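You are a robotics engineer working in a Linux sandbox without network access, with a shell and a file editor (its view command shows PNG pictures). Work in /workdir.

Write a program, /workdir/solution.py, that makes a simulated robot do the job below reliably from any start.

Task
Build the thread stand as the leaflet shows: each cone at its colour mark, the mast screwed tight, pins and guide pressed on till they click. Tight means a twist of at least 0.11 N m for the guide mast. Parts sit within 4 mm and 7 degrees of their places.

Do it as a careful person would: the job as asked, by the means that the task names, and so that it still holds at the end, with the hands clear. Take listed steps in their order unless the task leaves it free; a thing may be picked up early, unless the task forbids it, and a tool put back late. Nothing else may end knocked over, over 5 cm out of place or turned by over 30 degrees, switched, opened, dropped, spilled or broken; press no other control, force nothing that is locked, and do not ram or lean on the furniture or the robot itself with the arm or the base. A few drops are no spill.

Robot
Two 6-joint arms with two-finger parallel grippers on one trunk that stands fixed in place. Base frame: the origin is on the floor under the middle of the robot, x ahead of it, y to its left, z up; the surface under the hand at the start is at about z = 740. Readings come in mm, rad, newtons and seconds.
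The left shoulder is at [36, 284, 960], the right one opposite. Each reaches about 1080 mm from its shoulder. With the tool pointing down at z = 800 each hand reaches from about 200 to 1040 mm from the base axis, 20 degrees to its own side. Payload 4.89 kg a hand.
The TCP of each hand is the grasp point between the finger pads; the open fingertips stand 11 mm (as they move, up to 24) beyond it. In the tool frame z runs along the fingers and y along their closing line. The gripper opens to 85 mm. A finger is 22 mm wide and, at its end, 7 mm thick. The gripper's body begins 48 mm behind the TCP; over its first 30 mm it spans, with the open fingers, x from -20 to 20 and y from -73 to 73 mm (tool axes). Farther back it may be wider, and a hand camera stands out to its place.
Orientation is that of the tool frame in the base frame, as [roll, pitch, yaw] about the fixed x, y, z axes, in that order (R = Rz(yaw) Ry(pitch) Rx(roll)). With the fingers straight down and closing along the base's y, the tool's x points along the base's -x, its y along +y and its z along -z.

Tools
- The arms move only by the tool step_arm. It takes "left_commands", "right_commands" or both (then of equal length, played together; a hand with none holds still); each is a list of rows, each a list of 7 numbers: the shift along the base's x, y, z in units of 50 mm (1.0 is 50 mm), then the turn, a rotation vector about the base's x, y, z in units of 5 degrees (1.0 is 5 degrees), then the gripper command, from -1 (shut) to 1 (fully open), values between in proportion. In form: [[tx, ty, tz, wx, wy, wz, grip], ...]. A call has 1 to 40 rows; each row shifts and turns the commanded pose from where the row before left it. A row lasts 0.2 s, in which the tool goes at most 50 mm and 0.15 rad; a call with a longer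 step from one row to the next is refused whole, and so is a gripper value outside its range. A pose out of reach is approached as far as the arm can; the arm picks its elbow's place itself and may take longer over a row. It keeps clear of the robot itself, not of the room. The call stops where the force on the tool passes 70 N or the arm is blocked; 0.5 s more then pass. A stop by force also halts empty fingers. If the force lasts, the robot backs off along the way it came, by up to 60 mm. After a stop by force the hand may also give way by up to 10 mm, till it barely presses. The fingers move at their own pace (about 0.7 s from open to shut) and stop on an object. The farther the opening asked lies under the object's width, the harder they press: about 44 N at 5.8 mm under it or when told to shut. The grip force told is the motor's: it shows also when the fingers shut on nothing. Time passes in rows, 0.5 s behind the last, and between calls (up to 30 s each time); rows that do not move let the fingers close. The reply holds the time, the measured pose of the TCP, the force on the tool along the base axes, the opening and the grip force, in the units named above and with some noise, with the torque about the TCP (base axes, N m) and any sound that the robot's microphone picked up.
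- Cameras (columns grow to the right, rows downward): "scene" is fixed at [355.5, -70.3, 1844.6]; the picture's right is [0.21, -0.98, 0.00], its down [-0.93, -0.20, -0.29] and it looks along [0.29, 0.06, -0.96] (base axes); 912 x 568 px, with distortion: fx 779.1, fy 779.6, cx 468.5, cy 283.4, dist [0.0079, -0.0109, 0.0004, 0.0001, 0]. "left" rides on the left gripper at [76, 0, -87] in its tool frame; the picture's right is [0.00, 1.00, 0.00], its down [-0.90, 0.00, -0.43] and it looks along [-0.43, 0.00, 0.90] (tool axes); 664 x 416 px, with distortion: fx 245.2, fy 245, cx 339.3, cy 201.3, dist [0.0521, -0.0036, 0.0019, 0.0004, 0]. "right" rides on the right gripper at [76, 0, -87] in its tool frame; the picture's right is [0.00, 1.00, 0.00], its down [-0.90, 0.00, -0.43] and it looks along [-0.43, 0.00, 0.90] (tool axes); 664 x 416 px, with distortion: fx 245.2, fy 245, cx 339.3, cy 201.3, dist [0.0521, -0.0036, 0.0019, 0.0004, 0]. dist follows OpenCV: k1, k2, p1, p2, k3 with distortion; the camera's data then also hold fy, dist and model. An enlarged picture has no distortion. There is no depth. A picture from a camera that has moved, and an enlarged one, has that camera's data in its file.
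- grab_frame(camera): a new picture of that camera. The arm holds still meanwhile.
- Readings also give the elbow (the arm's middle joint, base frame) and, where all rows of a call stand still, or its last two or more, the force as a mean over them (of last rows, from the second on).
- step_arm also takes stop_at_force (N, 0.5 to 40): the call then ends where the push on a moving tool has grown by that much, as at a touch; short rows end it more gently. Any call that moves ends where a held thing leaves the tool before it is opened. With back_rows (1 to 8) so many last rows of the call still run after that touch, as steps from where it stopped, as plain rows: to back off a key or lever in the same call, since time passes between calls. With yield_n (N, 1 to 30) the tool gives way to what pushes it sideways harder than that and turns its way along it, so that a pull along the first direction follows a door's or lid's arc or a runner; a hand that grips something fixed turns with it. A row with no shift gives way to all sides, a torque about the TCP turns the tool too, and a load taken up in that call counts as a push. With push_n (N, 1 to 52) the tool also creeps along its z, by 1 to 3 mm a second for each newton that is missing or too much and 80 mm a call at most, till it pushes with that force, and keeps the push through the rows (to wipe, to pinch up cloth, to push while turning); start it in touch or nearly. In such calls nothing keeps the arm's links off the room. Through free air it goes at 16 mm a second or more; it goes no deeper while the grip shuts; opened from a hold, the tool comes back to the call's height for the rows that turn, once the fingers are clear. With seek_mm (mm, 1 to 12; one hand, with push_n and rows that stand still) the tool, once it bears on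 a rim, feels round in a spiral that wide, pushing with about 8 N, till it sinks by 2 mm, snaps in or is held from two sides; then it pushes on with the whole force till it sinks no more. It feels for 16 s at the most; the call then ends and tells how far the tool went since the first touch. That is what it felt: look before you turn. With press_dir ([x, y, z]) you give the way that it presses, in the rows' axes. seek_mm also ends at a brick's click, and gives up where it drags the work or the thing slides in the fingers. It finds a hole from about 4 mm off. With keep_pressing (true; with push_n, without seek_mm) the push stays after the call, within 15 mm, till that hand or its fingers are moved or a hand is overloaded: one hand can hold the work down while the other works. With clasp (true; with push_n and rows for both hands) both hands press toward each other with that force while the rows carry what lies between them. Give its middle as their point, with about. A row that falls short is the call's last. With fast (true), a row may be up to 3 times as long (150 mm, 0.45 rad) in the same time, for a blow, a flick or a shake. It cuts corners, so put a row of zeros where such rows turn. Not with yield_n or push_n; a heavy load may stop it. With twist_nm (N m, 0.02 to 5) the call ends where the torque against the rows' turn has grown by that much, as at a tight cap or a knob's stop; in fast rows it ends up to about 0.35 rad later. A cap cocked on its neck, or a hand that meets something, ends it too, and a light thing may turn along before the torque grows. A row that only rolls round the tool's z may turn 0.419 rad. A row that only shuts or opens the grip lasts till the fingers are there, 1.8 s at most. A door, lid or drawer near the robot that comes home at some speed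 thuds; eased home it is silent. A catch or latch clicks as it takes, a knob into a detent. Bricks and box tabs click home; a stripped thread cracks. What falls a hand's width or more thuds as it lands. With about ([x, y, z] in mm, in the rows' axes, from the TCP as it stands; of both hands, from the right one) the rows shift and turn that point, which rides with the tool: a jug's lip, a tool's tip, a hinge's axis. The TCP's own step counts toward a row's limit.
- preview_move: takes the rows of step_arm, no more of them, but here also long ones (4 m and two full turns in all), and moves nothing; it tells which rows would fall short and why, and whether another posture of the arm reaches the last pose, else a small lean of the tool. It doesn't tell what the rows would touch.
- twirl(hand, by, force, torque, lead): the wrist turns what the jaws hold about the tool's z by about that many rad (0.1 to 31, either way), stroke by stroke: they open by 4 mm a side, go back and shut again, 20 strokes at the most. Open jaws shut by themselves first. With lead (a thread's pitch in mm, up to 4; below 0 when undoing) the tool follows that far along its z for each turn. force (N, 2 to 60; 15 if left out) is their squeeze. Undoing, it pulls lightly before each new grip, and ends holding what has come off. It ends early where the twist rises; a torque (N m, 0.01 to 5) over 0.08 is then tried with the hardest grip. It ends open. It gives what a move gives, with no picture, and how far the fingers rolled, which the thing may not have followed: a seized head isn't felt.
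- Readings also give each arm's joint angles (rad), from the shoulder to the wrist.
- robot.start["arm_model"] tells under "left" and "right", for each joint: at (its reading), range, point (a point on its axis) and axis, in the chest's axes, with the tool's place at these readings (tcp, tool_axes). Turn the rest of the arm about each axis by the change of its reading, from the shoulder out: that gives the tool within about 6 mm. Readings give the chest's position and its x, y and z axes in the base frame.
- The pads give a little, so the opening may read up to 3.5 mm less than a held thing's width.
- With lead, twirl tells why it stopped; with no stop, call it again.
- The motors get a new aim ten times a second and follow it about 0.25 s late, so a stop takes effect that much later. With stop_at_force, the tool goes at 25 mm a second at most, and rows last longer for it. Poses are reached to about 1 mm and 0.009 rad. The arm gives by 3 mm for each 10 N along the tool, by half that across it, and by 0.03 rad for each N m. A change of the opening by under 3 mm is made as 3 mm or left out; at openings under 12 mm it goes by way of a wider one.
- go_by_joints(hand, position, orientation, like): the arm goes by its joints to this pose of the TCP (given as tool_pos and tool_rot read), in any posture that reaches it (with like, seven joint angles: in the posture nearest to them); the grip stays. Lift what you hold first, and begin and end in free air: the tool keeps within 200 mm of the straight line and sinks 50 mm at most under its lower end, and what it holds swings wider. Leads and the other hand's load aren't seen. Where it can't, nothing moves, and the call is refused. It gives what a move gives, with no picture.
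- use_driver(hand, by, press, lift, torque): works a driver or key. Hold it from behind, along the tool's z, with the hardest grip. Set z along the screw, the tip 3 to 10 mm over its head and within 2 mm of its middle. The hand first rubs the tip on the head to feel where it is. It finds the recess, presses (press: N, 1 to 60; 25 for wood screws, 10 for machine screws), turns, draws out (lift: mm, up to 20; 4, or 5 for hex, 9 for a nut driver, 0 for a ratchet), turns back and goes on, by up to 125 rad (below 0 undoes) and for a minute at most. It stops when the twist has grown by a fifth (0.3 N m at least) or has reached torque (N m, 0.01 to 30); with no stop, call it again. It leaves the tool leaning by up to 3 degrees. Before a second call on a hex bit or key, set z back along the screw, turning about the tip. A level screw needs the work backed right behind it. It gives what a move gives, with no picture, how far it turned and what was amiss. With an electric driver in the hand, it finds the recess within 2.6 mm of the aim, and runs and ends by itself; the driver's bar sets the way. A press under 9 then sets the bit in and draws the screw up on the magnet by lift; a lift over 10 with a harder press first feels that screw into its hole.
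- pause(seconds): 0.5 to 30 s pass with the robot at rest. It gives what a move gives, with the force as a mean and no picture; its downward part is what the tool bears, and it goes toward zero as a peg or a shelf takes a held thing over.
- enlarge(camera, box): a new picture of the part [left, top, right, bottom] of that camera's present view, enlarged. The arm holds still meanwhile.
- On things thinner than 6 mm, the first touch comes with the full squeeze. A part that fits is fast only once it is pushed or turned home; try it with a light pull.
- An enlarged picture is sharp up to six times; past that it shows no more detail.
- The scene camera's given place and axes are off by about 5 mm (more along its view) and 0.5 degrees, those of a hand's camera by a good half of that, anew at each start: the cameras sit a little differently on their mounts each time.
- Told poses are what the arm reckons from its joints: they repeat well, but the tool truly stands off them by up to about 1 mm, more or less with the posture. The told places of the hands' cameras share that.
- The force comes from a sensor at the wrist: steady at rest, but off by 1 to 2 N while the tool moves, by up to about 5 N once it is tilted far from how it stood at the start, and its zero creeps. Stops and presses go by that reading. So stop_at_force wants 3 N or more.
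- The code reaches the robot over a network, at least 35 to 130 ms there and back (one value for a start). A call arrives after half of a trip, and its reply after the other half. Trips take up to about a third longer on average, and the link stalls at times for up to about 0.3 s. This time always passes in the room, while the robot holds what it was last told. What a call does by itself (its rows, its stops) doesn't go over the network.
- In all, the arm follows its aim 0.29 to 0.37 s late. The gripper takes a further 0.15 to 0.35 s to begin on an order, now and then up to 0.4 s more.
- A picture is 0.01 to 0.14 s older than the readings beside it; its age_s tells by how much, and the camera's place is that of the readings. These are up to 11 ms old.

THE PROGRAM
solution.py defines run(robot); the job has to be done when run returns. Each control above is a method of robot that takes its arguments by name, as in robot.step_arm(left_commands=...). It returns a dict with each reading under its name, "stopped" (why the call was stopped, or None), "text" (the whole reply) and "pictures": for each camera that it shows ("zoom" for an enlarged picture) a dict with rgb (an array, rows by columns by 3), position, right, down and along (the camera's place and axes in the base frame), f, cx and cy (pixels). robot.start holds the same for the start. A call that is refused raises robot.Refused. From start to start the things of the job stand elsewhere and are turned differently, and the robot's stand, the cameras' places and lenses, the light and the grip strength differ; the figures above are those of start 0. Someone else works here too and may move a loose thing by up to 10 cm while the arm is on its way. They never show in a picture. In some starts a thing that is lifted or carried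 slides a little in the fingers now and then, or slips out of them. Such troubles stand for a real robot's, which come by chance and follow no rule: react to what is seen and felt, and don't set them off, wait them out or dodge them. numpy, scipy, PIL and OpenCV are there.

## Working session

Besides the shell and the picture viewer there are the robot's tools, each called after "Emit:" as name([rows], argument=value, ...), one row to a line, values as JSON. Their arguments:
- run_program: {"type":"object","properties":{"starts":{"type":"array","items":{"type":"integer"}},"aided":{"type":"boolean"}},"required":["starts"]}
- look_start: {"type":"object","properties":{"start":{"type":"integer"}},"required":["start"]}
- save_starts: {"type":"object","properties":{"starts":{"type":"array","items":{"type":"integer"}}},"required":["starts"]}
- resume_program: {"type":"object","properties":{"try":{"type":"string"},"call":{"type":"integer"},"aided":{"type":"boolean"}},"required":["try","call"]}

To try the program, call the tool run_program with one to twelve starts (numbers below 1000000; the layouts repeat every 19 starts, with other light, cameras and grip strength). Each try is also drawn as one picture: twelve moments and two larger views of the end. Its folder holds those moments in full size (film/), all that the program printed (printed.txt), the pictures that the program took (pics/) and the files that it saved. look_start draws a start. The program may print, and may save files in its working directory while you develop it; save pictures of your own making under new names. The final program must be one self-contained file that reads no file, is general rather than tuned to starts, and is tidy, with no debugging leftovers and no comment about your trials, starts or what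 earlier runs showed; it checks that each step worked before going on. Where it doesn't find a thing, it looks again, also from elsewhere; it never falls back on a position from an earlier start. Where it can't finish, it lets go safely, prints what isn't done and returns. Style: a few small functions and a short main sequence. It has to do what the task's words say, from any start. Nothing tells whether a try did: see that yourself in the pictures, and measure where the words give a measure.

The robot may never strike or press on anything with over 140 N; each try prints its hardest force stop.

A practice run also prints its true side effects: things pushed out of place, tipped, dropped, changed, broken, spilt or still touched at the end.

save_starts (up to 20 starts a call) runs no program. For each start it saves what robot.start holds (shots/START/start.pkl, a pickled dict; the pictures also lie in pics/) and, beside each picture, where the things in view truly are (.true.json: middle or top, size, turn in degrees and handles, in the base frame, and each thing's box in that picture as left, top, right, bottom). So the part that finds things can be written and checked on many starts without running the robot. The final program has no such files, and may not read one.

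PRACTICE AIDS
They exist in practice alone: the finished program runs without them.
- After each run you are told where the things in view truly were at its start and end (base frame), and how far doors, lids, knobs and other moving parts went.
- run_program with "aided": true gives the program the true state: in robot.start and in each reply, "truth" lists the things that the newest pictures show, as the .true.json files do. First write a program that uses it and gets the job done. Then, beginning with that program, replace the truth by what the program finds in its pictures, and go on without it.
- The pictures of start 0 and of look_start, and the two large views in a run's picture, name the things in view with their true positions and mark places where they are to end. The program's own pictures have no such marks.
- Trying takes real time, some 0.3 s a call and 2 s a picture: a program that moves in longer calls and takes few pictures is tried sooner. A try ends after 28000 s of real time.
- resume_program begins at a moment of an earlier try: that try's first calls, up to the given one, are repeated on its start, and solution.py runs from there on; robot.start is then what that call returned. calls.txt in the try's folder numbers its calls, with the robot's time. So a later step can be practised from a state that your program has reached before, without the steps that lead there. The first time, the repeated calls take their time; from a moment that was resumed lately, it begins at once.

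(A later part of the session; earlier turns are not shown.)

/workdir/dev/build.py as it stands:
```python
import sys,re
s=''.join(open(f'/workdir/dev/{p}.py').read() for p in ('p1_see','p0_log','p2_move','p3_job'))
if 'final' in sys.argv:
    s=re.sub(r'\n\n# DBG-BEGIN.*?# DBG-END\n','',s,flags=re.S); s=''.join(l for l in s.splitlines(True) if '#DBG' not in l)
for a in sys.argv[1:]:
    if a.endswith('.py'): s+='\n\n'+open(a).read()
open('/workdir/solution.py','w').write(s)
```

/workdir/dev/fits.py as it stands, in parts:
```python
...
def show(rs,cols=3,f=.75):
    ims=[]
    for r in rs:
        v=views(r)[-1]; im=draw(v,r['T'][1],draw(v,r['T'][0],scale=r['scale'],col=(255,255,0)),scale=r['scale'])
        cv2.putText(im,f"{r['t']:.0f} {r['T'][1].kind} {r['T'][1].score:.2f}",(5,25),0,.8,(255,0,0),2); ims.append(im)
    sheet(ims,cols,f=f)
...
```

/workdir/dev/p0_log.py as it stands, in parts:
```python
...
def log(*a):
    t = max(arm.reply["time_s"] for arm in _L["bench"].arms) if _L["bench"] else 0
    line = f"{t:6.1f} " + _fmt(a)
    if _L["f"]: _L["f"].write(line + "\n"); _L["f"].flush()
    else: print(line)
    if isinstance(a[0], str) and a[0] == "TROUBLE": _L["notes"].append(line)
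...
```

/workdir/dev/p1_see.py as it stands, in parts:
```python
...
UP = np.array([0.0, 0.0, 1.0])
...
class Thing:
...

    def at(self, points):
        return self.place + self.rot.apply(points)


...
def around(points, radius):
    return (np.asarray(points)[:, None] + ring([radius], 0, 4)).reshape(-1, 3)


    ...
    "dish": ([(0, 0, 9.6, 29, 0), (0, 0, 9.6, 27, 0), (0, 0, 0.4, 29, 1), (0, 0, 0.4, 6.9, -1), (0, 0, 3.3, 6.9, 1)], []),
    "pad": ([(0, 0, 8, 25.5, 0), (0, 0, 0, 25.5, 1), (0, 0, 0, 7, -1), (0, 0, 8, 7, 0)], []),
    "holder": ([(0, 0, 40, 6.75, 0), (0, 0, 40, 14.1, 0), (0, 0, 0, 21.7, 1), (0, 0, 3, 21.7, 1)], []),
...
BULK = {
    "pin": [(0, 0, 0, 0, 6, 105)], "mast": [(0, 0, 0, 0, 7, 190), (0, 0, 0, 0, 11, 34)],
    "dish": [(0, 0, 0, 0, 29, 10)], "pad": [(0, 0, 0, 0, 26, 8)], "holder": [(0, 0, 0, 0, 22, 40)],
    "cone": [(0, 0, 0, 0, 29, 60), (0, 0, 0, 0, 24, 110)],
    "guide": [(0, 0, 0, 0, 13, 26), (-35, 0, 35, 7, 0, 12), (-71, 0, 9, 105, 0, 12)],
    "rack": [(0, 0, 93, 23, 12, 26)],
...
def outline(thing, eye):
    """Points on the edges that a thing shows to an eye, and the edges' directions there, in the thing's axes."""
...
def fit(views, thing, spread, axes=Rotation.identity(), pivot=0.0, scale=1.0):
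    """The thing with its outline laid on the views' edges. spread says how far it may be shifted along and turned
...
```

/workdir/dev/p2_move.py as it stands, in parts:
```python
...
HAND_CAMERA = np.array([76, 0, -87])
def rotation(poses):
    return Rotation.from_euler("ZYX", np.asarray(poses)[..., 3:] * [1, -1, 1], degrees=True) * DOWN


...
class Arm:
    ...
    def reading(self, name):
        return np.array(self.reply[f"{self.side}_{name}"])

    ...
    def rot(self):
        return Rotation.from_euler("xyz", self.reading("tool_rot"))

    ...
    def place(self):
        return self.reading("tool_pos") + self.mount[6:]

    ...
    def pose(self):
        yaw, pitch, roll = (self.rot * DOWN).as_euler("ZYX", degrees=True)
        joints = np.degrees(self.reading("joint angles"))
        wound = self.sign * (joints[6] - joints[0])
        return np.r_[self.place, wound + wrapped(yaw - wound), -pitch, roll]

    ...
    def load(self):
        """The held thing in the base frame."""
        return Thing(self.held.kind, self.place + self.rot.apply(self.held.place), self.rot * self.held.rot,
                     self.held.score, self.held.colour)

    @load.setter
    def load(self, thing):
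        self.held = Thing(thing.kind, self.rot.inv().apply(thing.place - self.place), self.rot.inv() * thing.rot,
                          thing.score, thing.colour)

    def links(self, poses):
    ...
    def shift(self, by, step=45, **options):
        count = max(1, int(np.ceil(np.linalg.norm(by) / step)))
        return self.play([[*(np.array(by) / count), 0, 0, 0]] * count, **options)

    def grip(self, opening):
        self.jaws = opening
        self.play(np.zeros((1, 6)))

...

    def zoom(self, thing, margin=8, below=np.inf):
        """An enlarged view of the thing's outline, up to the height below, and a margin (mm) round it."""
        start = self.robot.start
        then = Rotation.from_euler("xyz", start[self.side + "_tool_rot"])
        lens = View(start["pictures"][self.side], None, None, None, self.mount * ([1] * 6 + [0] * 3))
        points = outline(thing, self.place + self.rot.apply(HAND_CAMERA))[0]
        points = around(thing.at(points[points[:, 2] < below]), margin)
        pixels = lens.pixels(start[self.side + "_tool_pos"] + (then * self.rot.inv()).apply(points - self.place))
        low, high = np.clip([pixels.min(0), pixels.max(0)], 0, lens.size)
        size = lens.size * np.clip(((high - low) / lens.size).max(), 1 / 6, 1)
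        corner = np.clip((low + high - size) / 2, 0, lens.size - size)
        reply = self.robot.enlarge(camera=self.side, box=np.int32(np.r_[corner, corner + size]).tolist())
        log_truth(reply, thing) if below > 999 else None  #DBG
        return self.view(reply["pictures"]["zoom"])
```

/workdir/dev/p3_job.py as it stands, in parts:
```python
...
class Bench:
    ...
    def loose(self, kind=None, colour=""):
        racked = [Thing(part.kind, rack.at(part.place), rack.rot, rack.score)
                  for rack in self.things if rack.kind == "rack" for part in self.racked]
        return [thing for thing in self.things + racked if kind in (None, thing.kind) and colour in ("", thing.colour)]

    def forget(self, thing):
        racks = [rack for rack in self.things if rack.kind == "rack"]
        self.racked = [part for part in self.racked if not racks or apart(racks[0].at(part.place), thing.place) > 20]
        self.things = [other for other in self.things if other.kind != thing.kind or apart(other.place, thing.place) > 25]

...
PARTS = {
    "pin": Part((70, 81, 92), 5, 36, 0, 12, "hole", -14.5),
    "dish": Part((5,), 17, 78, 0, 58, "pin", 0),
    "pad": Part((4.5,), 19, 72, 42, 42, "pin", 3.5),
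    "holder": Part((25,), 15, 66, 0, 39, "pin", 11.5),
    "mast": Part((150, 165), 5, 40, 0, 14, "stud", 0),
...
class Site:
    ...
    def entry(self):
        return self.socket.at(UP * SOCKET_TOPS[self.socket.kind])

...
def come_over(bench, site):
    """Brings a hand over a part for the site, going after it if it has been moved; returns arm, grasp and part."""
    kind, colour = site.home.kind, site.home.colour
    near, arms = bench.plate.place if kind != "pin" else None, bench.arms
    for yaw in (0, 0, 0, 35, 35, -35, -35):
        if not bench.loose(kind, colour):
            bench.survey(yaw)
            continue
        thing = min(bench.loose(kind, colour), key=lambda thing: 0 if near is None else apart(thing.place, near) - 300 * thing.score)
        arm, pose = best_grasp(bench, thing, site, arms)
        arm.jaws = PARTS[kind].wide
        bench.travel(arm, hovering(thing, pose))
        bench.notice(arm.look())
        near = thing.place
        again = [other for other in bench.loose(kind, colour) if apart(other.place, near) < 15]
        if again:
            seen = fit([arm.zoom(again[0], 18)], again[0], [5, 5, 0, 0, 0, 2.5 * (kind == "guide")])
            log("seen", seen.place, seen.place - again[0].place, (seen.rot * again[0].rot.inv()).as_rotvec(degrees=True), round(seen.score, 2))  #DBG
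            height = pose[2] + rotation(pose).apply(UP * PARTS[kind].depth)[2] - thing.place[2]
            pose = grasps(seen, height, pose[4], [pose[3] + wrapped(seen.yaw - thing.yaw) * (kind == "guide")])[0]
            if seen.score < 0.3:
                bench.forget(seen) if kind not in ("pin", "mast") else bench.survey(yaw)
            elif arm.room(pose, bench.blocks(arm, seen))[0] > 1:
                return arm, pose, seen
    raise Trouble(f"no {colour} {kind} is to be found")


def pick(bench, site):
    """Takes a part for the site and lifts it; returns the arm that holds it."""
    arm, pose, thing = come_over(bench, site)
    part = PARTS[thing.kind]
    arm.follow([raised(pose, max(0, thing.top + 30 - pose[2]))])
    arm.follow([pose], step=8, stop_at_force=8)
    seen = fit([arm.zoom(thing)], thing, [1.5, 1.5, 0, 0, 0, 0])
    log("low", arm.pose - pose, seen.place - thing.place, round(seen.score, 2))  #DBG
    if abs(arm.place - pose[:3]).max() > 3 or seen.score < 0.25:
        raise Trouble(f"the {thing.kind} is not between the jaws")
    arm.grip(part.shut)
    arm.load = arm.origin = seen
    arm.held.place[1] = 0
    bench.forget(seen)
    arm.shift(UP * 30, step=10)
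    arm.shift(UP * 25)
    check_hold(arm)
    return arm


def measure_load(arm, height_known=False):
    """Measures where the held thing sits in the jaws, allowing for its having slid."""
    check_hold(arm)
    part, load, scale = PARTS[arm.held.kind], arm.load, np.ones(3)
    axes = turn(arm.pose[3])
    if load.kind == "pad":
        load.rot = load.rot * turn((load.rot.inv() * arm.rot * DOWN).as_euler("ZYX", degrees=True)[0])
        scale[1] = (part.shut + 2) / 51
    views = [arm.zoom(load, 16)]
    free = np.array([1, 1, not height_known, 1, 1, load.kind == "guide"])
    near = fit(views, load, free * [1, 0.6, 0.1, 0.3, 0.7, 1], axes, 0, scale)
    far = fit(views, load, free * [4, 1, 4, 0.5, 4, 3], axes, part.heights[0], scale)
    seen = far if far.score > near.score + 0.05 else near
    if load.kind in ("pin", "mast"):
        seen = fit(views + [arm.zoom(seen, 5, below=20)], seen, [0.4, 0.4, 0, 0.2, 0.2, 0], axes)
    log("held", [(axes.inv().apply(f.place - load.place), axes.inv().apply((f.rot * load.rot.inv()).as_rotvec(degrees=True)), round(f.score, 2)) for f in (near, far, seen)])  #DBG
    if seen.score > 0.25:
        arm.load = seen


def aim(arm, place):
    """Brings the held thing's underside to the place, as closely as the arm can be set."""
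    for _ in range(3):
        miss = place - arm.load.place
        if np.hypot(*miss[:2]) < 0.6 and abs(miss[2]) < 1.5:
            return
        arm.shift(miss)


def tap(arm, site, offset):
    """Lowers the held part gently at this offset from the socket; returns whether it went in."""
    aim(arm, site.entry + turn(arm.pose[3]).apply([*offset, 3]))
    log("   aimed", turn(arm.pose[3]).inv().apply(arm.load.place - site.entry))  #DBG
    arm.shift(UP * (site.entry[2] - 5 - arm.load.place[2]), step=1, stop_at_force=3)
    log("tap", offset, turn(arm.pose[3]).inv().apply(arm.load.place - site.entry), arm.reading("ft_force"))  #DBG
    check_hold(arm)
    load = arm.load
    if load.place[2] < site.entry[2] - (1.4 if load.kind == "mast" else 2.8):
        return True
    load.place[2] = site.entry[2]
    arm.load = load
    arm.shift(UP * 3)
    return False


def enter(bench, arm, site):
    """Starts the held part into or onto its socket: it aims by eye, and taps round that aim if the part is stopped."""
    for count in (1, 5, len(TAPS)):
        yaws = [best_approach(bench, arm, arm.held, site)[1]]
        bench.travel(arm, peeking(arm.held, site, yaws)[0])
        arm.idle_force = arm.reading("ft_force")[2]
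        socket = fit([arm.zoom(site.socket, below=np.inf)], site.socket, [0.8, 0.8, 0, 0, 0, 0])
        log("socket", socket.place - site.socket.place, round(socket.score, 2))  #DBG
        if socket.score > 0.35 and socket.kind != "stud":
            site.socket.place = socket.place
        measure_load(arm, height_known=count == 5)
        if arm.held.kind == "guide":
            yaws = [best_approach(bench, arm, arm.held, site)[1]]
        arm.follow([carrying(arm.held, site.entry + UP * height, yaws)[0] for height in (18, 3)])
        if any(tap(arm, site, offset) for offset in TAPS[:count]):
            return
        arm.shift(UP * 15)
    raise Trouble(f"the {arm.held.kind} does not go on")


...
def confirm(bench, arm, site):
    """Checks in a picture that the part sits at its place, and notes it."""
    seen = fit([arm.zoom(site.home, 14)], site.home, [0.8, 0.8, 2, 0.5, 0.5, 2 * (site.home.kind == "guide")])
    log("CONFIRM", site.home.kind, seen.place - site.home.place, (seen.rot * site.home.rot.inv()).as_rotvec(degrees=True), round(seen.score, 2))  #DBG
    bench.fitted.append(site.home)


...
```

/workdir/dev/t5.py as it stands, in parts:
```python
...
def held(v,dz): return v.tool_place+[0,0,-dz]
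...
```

```bash
cd /workdir/dev; python3 - <<'E'
s=open('p1_see.py').read()
s=s.replace('''[(0, 0, 8, 25.5, 0), (0, 0, 0, 25.5, 1), (0, 0, 0, 7, -1), (0, 0, 8, 7, 0)]''','''[(0, 0, 7.2, 25.2, 0), (0, 0, 0.8, 25.2, 1), (0, 0, 0.8, 6.9, -1), (0, 0, 7.2, 6.9, 0)]''')
s=s.replace('''    def at(self, points):
''','''    def upper(self, length):
        return replace(self, shown=(self.top - self.place[2] - length, 999))

    def at(self, points):
''')
open('p1_see.py','w').write(s)

s=open('p2_move.py').read()
s=s.replace('''    def zoom(self, thing, margin=8, below=np.inf):
        """An enlarged view of the thing's outline, up to the height below, and a margin (mm) round it."""''','''    def zoom(self, thing, margin=8):
        """An enlarged view of the thing's outline and a margin (mm) round it."""''')
s=s.replace('''        points = outline(thing, self.place + self.rot.apply(HAND_CAMERA))[0]
        points = around(thing.at(points[points[:, 2] < below]), margin)
''','''        points = around(thing.at(outline(thing, self.place + self.rot.apply(HAND_CAMERA))[0]), margin)
''')
s=s.replace("if below > 999 else","if thing.shown[1] > 900 else")
s=s.replace('''        return Thing(self.held.kind, self.place + self.rot.apply(self.held.place), self.rot * self.held.rot,
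                     self.held.score, self.held.colour)
''','''        return replace(self.held, place=self.place + self.rot.apply(self.held.place), rot=self.rot * self.held.rot)
''')
s=s.replace('''        self.held = Thing(thing.kind, self.rot.inv().apply(thing.place - self.place), self.rot.inv() * thing.rot,
                          thing.score, thing.colour)
''','''        self.held = Thing(thing.kind, self.rot.inv().apply(thing.place - self.place), self.rot.inv() * thing.rot,
                          colour=thing.colour)
''')
open('p2_move.py','w').write(s)

s=open('p3_job.py').read()
s=s.replace("Thing(part.kind, rack.at(part.place), rack.rot, rack.score)","Thing(part.kind, rack.at(part.place), rack.rot, shown=(30, 999))")
s=s.replace('''            height = pose[2] + rotation''','''            bench.correct(again[0], seen)
            height = pose[2] + rotation''')
s=s.replace('''    def forget(self, thing):''','''    def correct(self, thing, seen):
        """Takes a closer sight of a thing over, for the rack too if it stands in that."""
        owner = self.loose("rack")[0] if thing.kind in ("pin", "mast") else thing
        if seen.score > 0.45:
            owner.place = owner.place + seen.place - thing.place

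    def forget(self, thing):''')
s=s.replace("seen.place - again[0].place, (seen.rot","seen.place - near, (seen.rot")
s=s.replace("height = pose[2] + rotation(pose).apply(UP * PARTS[kind].depth)[2] - thing.place[2]","height = pose[2] + rotation(pose).apply(UP * PARTS[kind].depth)[2] - seen.place[2]")
s=s.replace("seen = fit([arm.zoom(thing)], thing, [1.5, 1.5, 0, 0, 0, 0])","seen = fit([arm.zoom(thing)], thing, [1, 1, 0, 0, 0, 0])")
s=s.replace('''        seen = fit(views + [arm.zoom(seen, 5, below=20)], seen, [0.4, 0.4, 0, 0.2, 0.2, 0], axes)
''','''        foot = replace(seen, shown=(-1, 40))
        seen.place = fit([arm.zoom(foot, 4)], foot, [0.5, 0.4, 0, 0, 0, 0], axes).place
''')
s=s.replace('''    log("held", [(axes.inv().apply(f.place - load.place), axes.inv().apply((f.rot * load.rot.inv()).as_rotvec(degrees=True)), round(f.score, 2)) for f in (near, far, seen)])  #DBG''',
'''    log("held", *[f"{axes.inv().apply(f.place - load.place)}{axes.inv().apply((f.rot * load.rot.inv()).as_rotvec(degrees=True))} {f.score:.2f} |" for f in (near, far)], "FAR" * (seen is far))  #DBG''')
s=s.replace("arm.shift(UP * (site.entry[2] - 5 - arm.load.place[2]), step=1, stop_at_force=3)","arm.shift(UP * (site.entry[2] - 5 - arm.load.place[2]), step=1, stop_at_force=3 if arm.held.kind == \"pad\" else 6)")
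s=s.replace('''    load.place[2] = site.entry[2]
    arm.load = load
''','''    load.place[2] = max(load.place[2], site.entry[2] - 0.3) if load.place[2] > site.entry[2] - 0.8 else load.place[2]
    load.place[2] = min(load.place[2], site.entry[2] - 0.3)
    arm.load = load
''')
s=s.replace('''    load.place[2] = max(load.place[2], site.entry[2] - 0.3) if load.place[2] > site.entry[2] - 0.8 else load.place[2]
    load.place[2] = min(load.place[2], site.entry[2] - 0.3)
''','''    load.place[2] = np.clip(load.place[2], site.entry[2] - 1, site.entry[2])
''')
s=s.replace('''        socket = fit([arm.zoom(site.socket, below=np.inf)], site.socket, [0.8, 0.8, 0, 0, 0, 0])
''','''        socket = site.socket.upper(25) if site.socket.kind in BULK else site.socket
        socket = fit([arm.zoom(socket, 10)], socket, [2.5 if socket.kind == "pin" else 0.8] * 2 + [0] * 4)
''')
s=s.replace('''        if socket.score > 0.35 and socket.kind != "stud":
            site.socket.place = socket.place
''','''        if socket.score > 0.4:
            site.socket = replace(site.socket, place=socket.place)
''')
s=s.replace('''    for _ in range(3):
        stopped = arm.shift(UP * (site.release - 1 - arm.load.place[2]), step=5, stop_at_force=5)
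        if not stopped or "left the tool" not in stopped:
            break
    log("slid", arm.load.place[2] - site.release, arm.reading("ft_force"), arm.reading("opening"))  #DBG
''','''    """Takes a ring down its pin, ending on the hole's axis even if the pin leans."""
    if arm.held.kind == "pad":
        arm.grip(46)
    goal = np.r_[site.home.place[:2], site.release]
    for _ in range(3):
        if arm.load.place[2] > goal[2] + 1.5:
            stopped = arm.shift(goal - arm.load.place, step=5, stop_at_force=7)
            log("slid", arm.load.place - goal, arm.reading("ft_force"), arm.reading("opening"), (stopped or "")[:20])  #DBG
''')
s=s.replace('''    seen = fit([arm.zoom(site.home, 14)], site.home, [0.8, 0.8, 2, 0.5, 0.5, 2 * (site.home.kind == "guide")])
''','''    home = site.home.upper(80) if site.home.kind == "pin" else site.home
    seen = fit([arm.zoom(home, 14)], home, [1.5, 1.5, 2, 1.2 * (home.kind == "pin"), 1.2 * (home.kind == "pin"), 2 * (home.kind == "guide")])
''')
s=s.replace('''log("CONFIRM", site.home.kind, seen.place - site.home.place, (seen.rot * site.home.rot.inv()).as_rotvec(degrees=True), round(seen.score, 2))''','''log("CONFIRM", site.home.kind, seen.place - site.home.place, (seen.rot * site.home.rot.inv()).as_rotvec(degrees=True), round(seen.score, 2))''')
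open('p3_job.py','w').write(s)
E
grep -n "near" p3_job.py | head -20; python3 build.py; python3 mock.py 0 | cut -c1-200
```

```text
278:    near, arms = bench.plate.place if kind != "pin" else None, bench.arms
283:        thing = min(bench.loose(kind, colour), key=lambda thing: 0 if near is None else apart(thing.place, near) - 300 * thing.score)
288:        near = thing.place
289:        again = [other for other in bench.loose(kind, colour) if apart(other.place, near) < 15]
292:            log("seen", seen.place, seen.place - near, (seen.rot * again[0].rot.inv()).as_rotvec(degrees=True), round(seen.score, 2))  #DBG
333:    near = fit(views, load, free * [1, 0.6, 0.1, 0.3, 0.7, 1], axes, 0, scale)
335:    seen = far if far.score > near.score + 0.05 else near
339:    log("held", *[f"{axes.inv().apply(f.place - load.place)}{axes.inv().apply((f.rot * load.rot.inv()).as_rotvec(degrees=True))} {f.score:.2f} |" for f in (near, far)], "FAR" * (seen is far))  #DBG

0 sim 403 calls 234 cpu 4 ['4', '4'] pinL0:39 pinL0:38 pinL16:33 disL0:40 disL0:39 disL0:39 padL0:40 padL0:40 padL0:40 holR0:37 holR0:40 holR0:40 masR8:38 conR0:39 conR0:39 conR0:38 guiR0:40
    ['mast right [0.00 0.00 0.00] [0.00 0.00 0.00] 1.0']
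```

Emit:
run_program(starts=[0,12,1,2,4,5], aided=true)

```text
start 0: the program ran to its end; ended at 706 s after 426 calls; force stops 0; side effects: none; picture: runs/014_start0/film.png
truly, at the start (base frame, mm): spool dish middle [577.0, 143.0, 745.0], turned -148.0 degrees; felt pad middle [806.0, -91.0, 744.0], turned 76.0 degrees; cone holder middle [634.0, -332.0, 760.0], turned -92.0 degrees; yellow thread cone middle [730.0, -286.0, 795.0], turned -30.0 degrees; spool dish middle [519.0, 32.0, 745.0], turned -31.0 degrees; felt pad middle [560.0, 271.0, 744.0], turned -52.0 degrees; cone holder middle [776.0, -545.0, 760.0], turned -90.0 degrees; red thread cone middle [744.0, -380.0, 795.0], turned -16.0 degrees; spool dish middle [856.0, 284.0, 745.0], turned -34.0 degrees; felt pad middle [729.0, 307.0, 744.0], turned -164.0 degrees; cone holder middle [881.0, -425.0, 760.0], turned 4.0 degrees; blue thread cone middle [822.0, -240.0, 795.0], turned 87.0 degrees; spool pin middle [810.0, 182.0, 798.0], turned -89.0 degrees; spool pin middle [811.0, 134.0, 798.0], turned -89.0 degrees; spool pin middle [812.0, 86.0, 798.0], turned -89.0 degrees; guide mast middle [813.0, 32.0, 841.0], turned -89.0 degrees
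truly, at the end (base frame, mm): spool dish middle [655.0, -84.0, 766.0], turned -163.0 degrees; felt pad middle [655.0, 11.0, 769.0], turned 71.0 degrees; cone holder middle [656.0, 11.0, 793.0], turned -37.0 degrees; yellow thread cone middle [658.0, 10.0, 828.0], turned 1.0 degrees; spool dish middle [656.0, 11.0, 766.0], turned -47.0 degrees; felt pad middle [655.0, -85.0, 769.0], turned -56.0 degrees; cone holder middle [655.0, -179.0, 793.0], turned -91.0 degrees; red thread cone middle [656.0, -84.0, 828.0], turned -61.0 degrees; spool dish middle [654.0, -180.0, 766.0], turned -50.0 degrees; felt pad middle [656.0, -179.0, 769.0], turned -156.0 degrees; cone holder middle [655.0, -85.0, 793.0], turned 5.0 degrees; blue thread cone middle [656.0, -180.0, 828.0], turned 72.0 degrees; spool pin middle [655.0, 10.0, 799.0], turned -29.0 degrees; spool pin middle [655.0, -85.0, 799.0], turned -29.0 degrees; spool pin middle [655.0, -180.0, 799.0], turned 1.0 degrees; guide mast middle [727.0, -85.0, 856.0], turned -88.0 degrees
 308.7 TROUBLE the holder is not between the jaws

start 12: the program ran to its end; ended at 480 s after 312 calls; force stops 0; side effects: none; picture: runs/014_start12/film.png
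truly, at the start (base frame, mm): spool dish middle [662.0, 38.0, 745.0], turned 96.0 degrees; felt pad middle [643.0, 127.0, 744.0], turned -90.0 degrees; cone holder middle [648.0, -89.0, 760.0], turned -21.0 degrees; yellow thread cone middle [843.0, -239.0, 795.0], turned 16.0 degrees; spool dish middle [681.0, 342.0, 745.0], turned -117.0 degrees; felt pad middle [699.0, 247.0, 744.0], turned -32.0 degrees; cone holder middle [1045.0, -254.0, 760.0], turned -121.0 degrees; red thread cone middle [841.0, -383.0, 795.0], turned 168.0 degrees; spool dish middle [825.0, 523.0, 745.0], turned 77.0 degrees; felt pad middle [779.0, 338.0, 744.0], turned 92.0 degrees; cone holder middle [929.0, -383.0, 760.0], turned -58.0 degrees; blue thread cone middle [947.0, -150.0, 795.0], turned -29.0 degrees; spool pin middle [938.0, 442.0, 798.0], turned -81.0 degrees; spool pin middle [946.0, 394.0, 798.0], turned -81.0 degrees; spool pin middle [953.0, 347.0, 798.0], turned -81.0 degrees; guide mast middle [961.0, 294.0, 841.0], turned -81.0 degrees
truly, at the end (base frame, mm): spool dish middle [662.0, 38.0, 745.0], turned 96.0 degrees; felt pad middle [643.0, 127.0, 744.0], turned -90.0 degrees; cone holder middle [648.0, -89.0, 760.0], turned -21.0 degrees; yellow thread cone middle [843.0, -239.0, 795.0], turned 16.0 degrees; spool dish middle [681.0, 342.0, 745.0], turned -117.0 degrees; felt pad middle [699.0, 247.0, 744.0], turned -32.0 degrees; cone holder middle [1045.0, -254.0, 760.0], turned -121.0 degrees; red thread cone middle [841.0, -383.0, 795.0], turned 168.0 degrees; spool dish middle [825.0, 523.0, 745.0], turned 77.0 degrees; felt pad middle [779.0, 338.0, 744.0], turned 92.0 degrees; cone holder middle [929.0, -383.0, 760.0], turned -58.0 degrees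; blue thread cone middle [947.0, -150.0, 795.0], turned -29.0 degrees; spool pin middle [806.0, 160.0, 800.0], turned -16.0 degrees; spool pin middle [805.0, 65.0, 799.0], turned -20.0 degrees; spool pin middle [1003.0, 347.0, 766.0], turned -120.0 degrees; guide mast middle [961.0, 294.0, 841.0], turned -82.0 degrees
Stopped: no  pin is to be found. Not done: pin, dish, dish, dish, pad, pad, pad, holder, holder, holder, mast, cone, cone, cone, guide
 241.6 TROUBLE the pin does not go on
 475.5 TROUBLE no pin is to be found

start 1: the program ran to its end; ended at 680 s after 502 calls; force stops 0; side effects: none; picture: runs/014_start1/film.png
truly, at the start (base frame, mm): spool dish middle [705.0, 187.0, 745.0], turned 102.0 degrees; felt pad middle [575.0, 86.0, 744.0], turned 24.0 degrees; cone holder middle [617.0, -61.0, 760.0], turned -12.0 degrees; yellow thread cone middle [901.0, -340.0, 795.0], turned 127.0 degrees; spool dish middle [934.0, 27.0, 745.0], turned 8.0 degrees; felt pad middle [612.0, 269.0, 744.0], turned 126.0 degrees; cone holder middle [916.0, -69.0, 760.0], turned 64.0 degrees; red thread cone middle [993.0, -486.0, 795.0], turned -176.0 degrees; spool dish middle [753.0, 442.0, 745.0], turned 62.0 degrees; felt pad middle [616.0, 378.0, 744.0], turned -9.0 degrees; cone holder middle [774.0, -383.0, 760.0], turned 176.0 degrees; blue thread cone middle [645.0, -228.0, 795.0], turned -103.0 degrees; spool pin middle [804.0, 310.0, 798.0], turned -59.0 degrees; spool pin middle [829.0, 268.0, 798.0], turned -59.0 degrees; spool pin middle [853.0, 227.0, 798.0], turned -59.0 degrees; guide mast middle [881.0, 181.0, 841.0], turned -59.0 degrees
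truly, at the end (base frame, mm): spool dish middle [755.0, -35.0, 766.0], turned 88.0 degrees; felt pad middle [754.0, 60.0, 769.0], turned 10.0 degrees; cone holder middle [755.0, 60.0, 793.0], turned -13.0 degrees; yellow thread cone middle [901.0, -340.0, 795.0], turned 127.0 degrees; spool dish middle [754.0, 60.0, 766.0], turned 56.0 degrees; felt pad middle [755.0, -35.0, 769.0], turned 115.0 degrees; cone holder middle [753.0, -35.0, 793.0], turned 67.0 degrees; red thread cone middle [993.0, -486.0, 795.0], turned -176.0 degrees; spool dish middle [755.0, -131.0, 766.0], turned 93.0 degrees; felt pad middle [755.0, -130.0, 769.0], turned 13.0 degrees; cone holder middle [754.0, -130.0, 793.0], turned 176.0 degrees; blue thread cone middle [645.0, -228.0, 795.0], turned -103.0 degrees; spool pin middle [755.0, 60.0, 800.0], turned -14.0 degrees; spool pin middle [753.0, -35.0, 800.0], turned -29.0 degrees; spool pin middle [754.0, -130.0, 800.0], turned 1.0 degrees; guide mast middle [958.0, 160.0, 805.0], turned -62.0 degrees
Stopped: no  mast is to be found. Not done: mast, cone, cone, cone, guide
 473.6 TROUBLE the mast does not go on
 675.9 TROUBLE no mast is to be found

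start 2: the program ran to its end; ended at 764 s after 428 calls; force stops 0; side effects: none; picture: runs/014_start2/film.png
truly, at the start (base frame, mm): spool dish middle [542.0, -207.0, 745.0], turned 1.0 degrees; felt pad middle [584.0, 354.0, 744.0], turned 131.0 degrees; cone holder middle [499.0, -93.0, 760.0], turned -135.0 degrees; yellow thread cone middle [913.0, -478.0, 795.0], turned -121.0 degrees; spool dish middle [577.0, 145.0, 745.0], turned 96.0 degrees; felt pad middle [673.0, 128.0, 744.0], turned 124.0 degrees; cone holder middle [794.0, -617.0, 760.0], turned -108.0 degrees; red thread cone middle [663.0, -615.0, 795.0], turned -73.0 degrees; spool dish middle [512.0, 252.0, 745.0], turned 40.0 degrees; felt pad middle [523.0, -2.0, 744.0], turned -44.0 degrees; cone holder middle [769.0, -399.0, 760.0], turned -180.0 degrees; blue thread cone middle [663.0, -380.0, 795.0], turned 28.0 degrees; spool pin middle [815.0, 248.0, 798.0], turned -105.0 degrees; spool pin middle [803.0, 202.0, 798.0], turned -105.0 degrees; spool pin middle [791.0, 155.0, 798.0], turned -105.0 degrees; guide mast middle [778.0, 103.0, 841.0], turned -105.0 degrees
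truly, at the end (base frame, mm): spool dish middle [656.0, -40.0, 766.0], turned -11.0 degrees; felt pad middle [655.0, -230.0, 769.0], turned 153.0 degrees; cone holder middle [654.0, -40.0, 793.0], turned -135.0 degrees; yellow thread cone middle [655.0, -40.0, 828.0], turned -79.0 degrees; spool dish middle [655.0, -135.0, 766.0], turned 91.0 degrees; felt pad middle [655.0, -135.0, 769.0], turned 124.0 degrees; cone holder middle [655.0, -230.0, 793.0], turned -77.0 degrees; red thread cone middle [654.0, -134.0, 828.0], turned -28.0 degrees; spool dish middle [655.0, -230.0, 766.0], turned 82.0 degrees; felt pad middle [655.0, -40.0, 769.0], turned -55.0 degrees; cone holder middle [655.0, -135.0, 793.0], turned 163.0 degrees; blue thread cone middle [656.0, -231.0, 828.0], turned -32.0 degrees; spool pin middle [655.0, -40.0, 799.0], turned -34.0 degrees; spool pin middle [655.0, -135.0, 800.0], turned -149.0 degrees; spool pin middle [655.0, -230.0, 800.0], turned 3.0 degrees; guide mast middle [727.0, -135.0, 856.0], turned -105.0 degrees
 595.1 TROUBLE the cone is not in the jaws

start 4: the program ran to its end; ended at 753 s after 442 calls; force stops 0; side effects: none; picture: runs/014_start4/film.png
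truly, at the start (base frame, mm): spool dish middle [719.0, 384.0, 745.0], turned -94.0 degrees; felt pad middle [879.0, 51.0, 744.0], turned 83.0 degrees; cone holder middle [604.0, -108.0, 760.0], turned 148.0 degrees; yellow thread cone middle [750.0, -405.0, 795.0], turned 174.0 degrees; spool dish middle [652.0, 251.0, 745.0], turned -83.0 degrees; felt pad middle [607.0, 409.0, 744.0], turned 158.0 degrees; cone holder middle [531.0, -195.0, 760.0], turned 36.0 degrees; red thread cone middle [787.0, -496.0, 795.0], turned 134.0 degrees; spool dish middle [557.0, 55.0, 745.0], turned -85.0 degrees; felt pad middle [588.0, 164.0, 744.0], turned 128.0 degrees; cone holder middle [947.0, -519.0, 760.0], turned -95.0 degrees; blue thread cone middle [842.0, -376.0, 795.0], turned 173.0 degrees; spool pin middle [796.0, 249.0, 798.0], turned -90.0 degrees; spool pin middle [796.0, 201.0, 798.0], turned -90.0 degrees; spool pin middle [796.0, 153.0, 798.0], turned -90.0 degrees; guide mast middle [796.0, 99.0, 841.0], turned -90.0 degrees
truly, at the end (base frame, mm): spool dish middle [705.0, -85.0, 766.0], turned -105.0 degrees; felt pad middle [705.0, 10.0, 769.0], turned 61.0 degrees; yellow thread cone middle [706.0, 10.0, 828.0], turned 173.0 degrees; spool dish middle [705.0, -179.0, 766.0], turned -51.0 degrees; felt pad middle [705.0, -179.0, 769.0], turned -170.0 degrees; cone holder middle [705.0, -84.0, 793.0], turned 35.0 degrees; red thread cone middle [706.0, -84.0, 828.0], turned 89.0 degrees; spool dish middle [705.0, 10.0, 766.0], turned -98.0 degrees; felt pad middle [705.0, -85.0, 769.0], turned 136.0 degrees; blue thread cone middle [704.0, -180.0, 828.0], turned 158.0 degrees; spool pin middle [705.0, -179.0, 799.0], turned 0.0 degrees; guide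 mast middle [777.0, -84.0, 856.0], turned -90.0 degrees; thread guide middle [743.0, -84.0, 946.0], turned -91.0 degrees

start 5: the program ran to its end; ended at 679 s after 382 calls; force stops 0; side effects: none; picture: runs/014_start5/film.png
truly, at the start (base frame, mm): spool dish middle [476.0, -100.0, 745.0], turned -35.0 degrees; felt pad middle [431.0, 37.0, 744.0], turned 164.0 degrees; cone holder middle [758.0, -219.0, 760.0], turned -32.0 degrees; yellow thread cone middle [696.0, -300.0, 795.0], turned -5.0 degrees; spool dish middle [454.0, 321.0, 745.0], turned 147.0 degrees; felt pad middle [458.0, 154.0, 744.0], turned 0.0 degrees; cone holder middle [698.0, -381.0, 760.0], turned 134.0 degrees; red thread cone middle [750.0, -501.0, 795.0], turned 30.0 degrees; spool dish middle [658.0, 498.0, 745.0], turned -13.0 degrees; felt pad middle [549.0, 543.0, 744.0], turned -20.0 degrees; cone holder middle [882.0, -375.0, 760.0], turned -33.0 degrees; blue thread cone middle [871.0, -246.0, 795.0], turned 19.0 degrees; spool pin middle [751.0, 351.0, 798.0], turned -100.0 degrees; spool pin middle [743.0, 303.0, 798.0], turned -100.0 degrees; spool pin middle [734.0, 256.0, 798.0], turned -100.0 degrees; guide mast middle [725.0, 203.0, 841.0], turned -100.0 degrees
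truly, at the end (base frame, mm): spool dish middle [604.0, 110.0, 766.0], turned -52.0 degrees; felt pad middle [605.0, 110.0, 769.0], turned 178.0 degrees; yellow thread cone middle [605.0, 109.0, 828.0], turned -5.0 degrees; spool dish middle [606.0, 15.0, 766.0], turned 145.0 degrees; red thread cone middle [606.0, 14.0, 828.0], turned 106.0 degrees; spool dish middle [605.0, -81.0, 766.0], turned 1.0 degrees; felt pad middle [605.0, -80.0, 769.0], turned -22.0 degrees; blue thread cone middle [606.0, -80.0, 828.0], turned -11.0 degrees; spool pin middle [605.0, 15.0, 800.0], turned -25.0 degrees; guide mast middle [677.0, 15.0, 856.0], turned -114.0 degrees; thread guide middle [643.0, 15.0, 946.0], turned -90.0 degrees
```

```bash
cd /workdir; cat > dev/sm.py <<'E'
"""compact summary of runs: python3 dev/sm.py 014 [start]"""
import sys,glob,re
for d in sorted(glob.glob(f'/workdir/runs/{sys.argv[1]}_start{sys.argv[2] if len(sys.argv)>2 else "*"}')):
    L=open(d+'/log.txt').read().splitlines(); out=[]; cur=None
    for l in L:
        t=l[:6].strip(); b=l[7:].strip()
        if b.startswith('=='): cur=[b.split("'")[1][:3],0,'']; out.append(cur)
        elif cur is None: continue
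        elif b.startswith('tap'): cur[1]+=1
        elif b.startswith('held') and 'FAR' in b: cur[2]+='F'
        elif b.startswith('TROUBLE'): cur[2]+=f'<{t} {b[8:]}>'
        elif b.startswith('survey'): cur[2]+='S'
        elif b.startswith('new') : cur[2]+='n'
        elif b.startswith('gone') : cur[2]+='g'
        elif b.startswith('pull') : cur[2]+='p'
        elif b.startswith('way') and int(b.split()[-1])<4: cur[2]+='w'
        elif b.startswith('reply') and 'snap' not in b: cur[2]+=f'<{t} {b[6:50]}>'
    print(d.split('/')[-1],L[-1][:6],' '.join(f'{k}{n}{x}' for k,n,x in out))
E
python3 dev/sm.py 014; cl(){ grep -v "survey\|aimed\|ease" runs/$1/log.txt | awk -v a=$2 -v b=$3 '$1>=a && $1<=b' | cut -c1-190 | sed 's/[()]//g;s/ 0.0\]/]/g;s/  */ /g'; }; cl 014_start12 135 200; echo; cl 014_start1 375 440; echo; cl 014_start0 295 309; echo; cl 014_start2 580 596
```

```text
014_start0  705.8 pin1 pin1 pin1 dis1 dis1 dis1 pad1 pad1F pad1<280.3 left None stopped in row 1 (left hand): the > hol0<308.7 the holder is not between the jaws>gnS hol1 hol1 hol1 mas1p con1 con1 con1 gui4
014_start1  679.5 pin1 pin1 pin1 dis1 dis1 dis1 pad1 pad1 pad1 hol1 hol1 hol1 mas17F<473.6 the mast does not go on>S mas0SSSSSSS<675.9 no mast is to be found>
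014_start12  479.8 pin1 pin1 pin17F<241.6 the pin does not go on>S pin0SSSSSSS<475.5 no pin is to be found>
014_start2  763.6 pin1F pin1 pin1F dis1 dis1 dis1 pad1 pad1 pad1<301.5 left None stopped in row 1 (left hand): the >F hol1 hol1 hol1 mas1p con0<595.1 right thud stopped in row 11 (right hand): t><595.1 the cone is not in the jaws>nS con1 con1 con1 gui4
014_start4  753.0 pin1 pin1 pin1 dis1 dis1nnn dis1 pad1 pad1 pad1 hol1 hol1 hol1 mas9FFFp con1 con1 con1 gui4
014_start5  679.2 pin1 pin1 pin1 dis1 dis1 dis1 pad1<245.1 left thud None [601.7 109.5 872.5 -0.0 -0.2 > pad1<269.4 left thud None [603.5 14.1 873.5  0.0 -0.2  > pad1<297.7 left thud None [603.7 -80.8 871.1  0.1 -1.5 > hol1 hol1 hol1 mas1p con1 con1w con1 gui1
 137.6 truth pin [-10.1 7.2 0.1] tilt 0 yaw -82.0
 137.6 low [0.7 0.0 -0.1 -0.3 0.2 -0.0] [-0.2 -0.5] 0.66
 146.1 socket [-0.5 -0.1] 0.93
 146.1 truth pin [-12.7 -0.4 0.1] tilt 1 yaw -36.0
 146.1 held [-0.8 0.7][0.1 -0.1] 0.31 | [21.5 -1.4 8.3][-0.5 -10.1 -0.0] 0.39 | FAR
 151.4 tap 0, 0 [0.0 0.0 3.5] [-0.2 -0.2 1.7]
 154.5 socket [-0.2 0.1] 0.19
 154.5 truth pin [-26.0 0.9 0.4] tilt 10 yaw -36.0
 154.5 held [-1.0 0.2][-0.1 0.0 -0.0] 0.41 | [2.1 0.0][-0.1 -1.0] 0.38 | 
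 160.3 tap 0, 0 [0.0 -0.1 -0.2] [0.1 0.3 0.7]
 166.7 tap 1, 0 [1.1 0.1 -0.1] [0.2 -0.1 0.8]
 171.0 tap -1, 0 [-1.1 -0.3 -0.1] [0.2 0.0 1.2]
 177.5 tap 0, 1 [0.4 1.2] [-0.3 -0.1 1.3]
 182.0 tap 0, -1 [-0.4 -0.8] [0.0 -0.4 1.4]
 185.2 socket [0.0 0.0] 0.18
 185.2 truth pin [-25.8 1.1 0.2] tilt 10 yaw -37.0
 185.2 held [-0.1 0.2 -0.0][-0.0 -0.0] 0.39 | [1.0 0.2 3.9][-0.0 -0.3] 0.38 | 
 192.9 tap 0, 0 [0.0 0.3 0.8] [0.0 -0.2 0.6]
 197.7 tap 1, 0 [0.6 -0.5 0.1] [0.3 -0.2 0.9]

 380.8 truth mast [1.1 1.1 1.7] tilt 0 yaw -59.0
 380.8 seen [878.1 179.5 746.0] [0.2 1.2] [0.0 0.0] 0.73
 386.4 truth mast [0.1 0.2 1.7] tilt 0 yaw -59.0
 386.4 low [-0.2 -0.2 -0.2 0.2 0.2 -0.1] [1.0 -0.2] 0.73
 392.0 socket [0.4 0.0] 0.6
 392.0 truth mast [-1.3 0.4 1.7] tilt 0 yaw -59.0
 392.0 held [1.8 0.0][-0.3 0.6] 0.50 | [1.6 -0.5 1.5][-0.4 -0.2] 0.50 | 
 396.3 tap 0, 0 [-0.6 0.1 -0.2] [1.2 0.0 0.9]
 399.1 socket [-0.1 0.1] 0.6
 399.1 truth mast [-4.4 0.2 2.0] tilt 1 yaw -59.0
 399.1 held [-0.2 -0.2][0.0 -0.0] 0.50 | [4.2 0.1][0.1 -1.2 -0.0] 0.48 | 
 404.2 tap 0, 0 [-0.1 -0.2 -0.1] [0.9 -0.3 0.6]
 408.4 tap 1, 0 [1.2 0.4 -0.2] [0.9 0.1 0.3]
 413.6 tap -1, 0 [-0.6 0.1 -0.2] [0.7 0.1 0.8]
 417.9 tap 0, 1 [0.2 1.1 -0.2] [1.1 -0.2 0.2]
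 422.1 tap 0, -1 [-0.0 -1.2 0.2] [0.9 -0.1 0.6]
 424.8 socket [0.2 0.1] 0.55
 424.8 truth mast [-4.2 0.0 2.1] tilt 1 yaw -60.0
 424.8 held [0.6 -0.1][-0.1 0.2 -0.0] 0.43 | [3.9 -0.8 2.4][-0.3 -2.6] 0.50 | FAR
 428.9 tap 0, 0 [0.7 0.5 1.9] [0.9 0.0 0.8]
 432.0 tap 1, 0 [0.4 0.8 0.3] [1.0 0.1 0.5]
 436.2 tap -1, 0 [-0.6 -0.1 -0.2] [0.7 -0.2 0.9]

 296.0 slid [-0.1 -0.8 0.1] [-0.1 0.1 0.4] 46.4 
 299.0 truth pad [1.8 0.8 1.0] tilt 0 yaw -156.0
 299.0 CONFIRM pad [0.7 0.8 2.4] [0.0 0.0] 0.56
 299.0 == 'holder', 0
 299.0 grasp holder right [630.0 -332.0 780.0 0.0 0.0 ] 37
 305.3 truth holder [0.0 -0.2 0.5] tilt 0 yaw -92.0
 305.3 seen [632.1 -332.4 740.0] [2.1 -0.4] [0.0 0.0] 0.63
 308.7 truth holder [-92.1 -38.8 0.5] tilt 0 yaw -98.0
 308.7 low [0.5 -0.3 0.4 -0.4 -0.1 0.4] [1.1 0.5] 0.04
 308.7 TROUBLE the holder is not between the jaws

 582.7 truth cone [-0.4 0.0 0.9] tilt 0 yaw -121.0
 582.7 seen [913.7 -478.8 740.0] [-0.8 -0.3] [0.0 0.0] 0.76
 586.9 truth cone [-1.1 0.3 0.9] tilt 0 yaw -121.0
 586.9 low [0.1 0.7 0.4 -0.3 -0.2 -0.1] [0.0 0.3] 0.63
 595.1 reply right thud stopped in row 11 right hand: the held thing left the tool; the commanded pose is now the measured one [716.2 -237.1 1000.7 -30.4 0.2 0.2] [0.5 -0.7 -0.9] 0.0 2
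 595.1 TROUBLE the cone is not in the jaws
```

```bash
cd /workdir/dev; grep -A3 "grasp pin" ../runs/014_start12/log.txt | sed -n 11,14p | cut -c1-150; python3 fits.py 014_start12:133:137.6:146.1 014_start1:392.0:392.1:392.3:399.3 014_start4:$(grep "held" ../runs/014_start4/log.txt | tail -2 | head -1 | cut -c1-6 | tr -d ' ' | cut -d. -f1 | awk '{print $1".0:"$1".1"}')
```

```text
 128.2 grasp pin left [949.7 350.1 820.6 -45.0 24.0  0.0] 33
 132.6   truth pin [-1.0 -0.9 0.1] tilt 0 yaw -82.0
 132.6 seen [960.2 340.5 746.0] [9.0 -8.1 0.0] [0.0 0.0 0.0] 0.42
 137.6   truth pin [-10.1  7.2  0.1] tilt 0 yaw -82.0Traceback (most recent call last):
  File "/workdir/dev/fits.py", line 29, in <module>
    rs+= [c[int(i[0])]] if i else c
          ~^^^^^^^^^^^
IndexError: list index out of range
```

```bash
cd /workdir/dev; python3 - <<'E'
from fits import *
F=load('014_start12'); G=load('014_start1'); H=load('014_start4')
def at(F,t): return [r for r in F if abs(r['t']-t)<1.51]
g=[r for r in H if r['T'][0].kind=='guide']; m=[r for r in H if r['T'][0].kind=='mast']
show(at(F,132.6)+at(F,137.6)+at(F,146.1)[1:2]+at(G,392)[1:2]+at(G,392)[3:]+at(G,399)[3:]+[g[1],g[4],m[-1]])
E
```

```text
(no output)
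```

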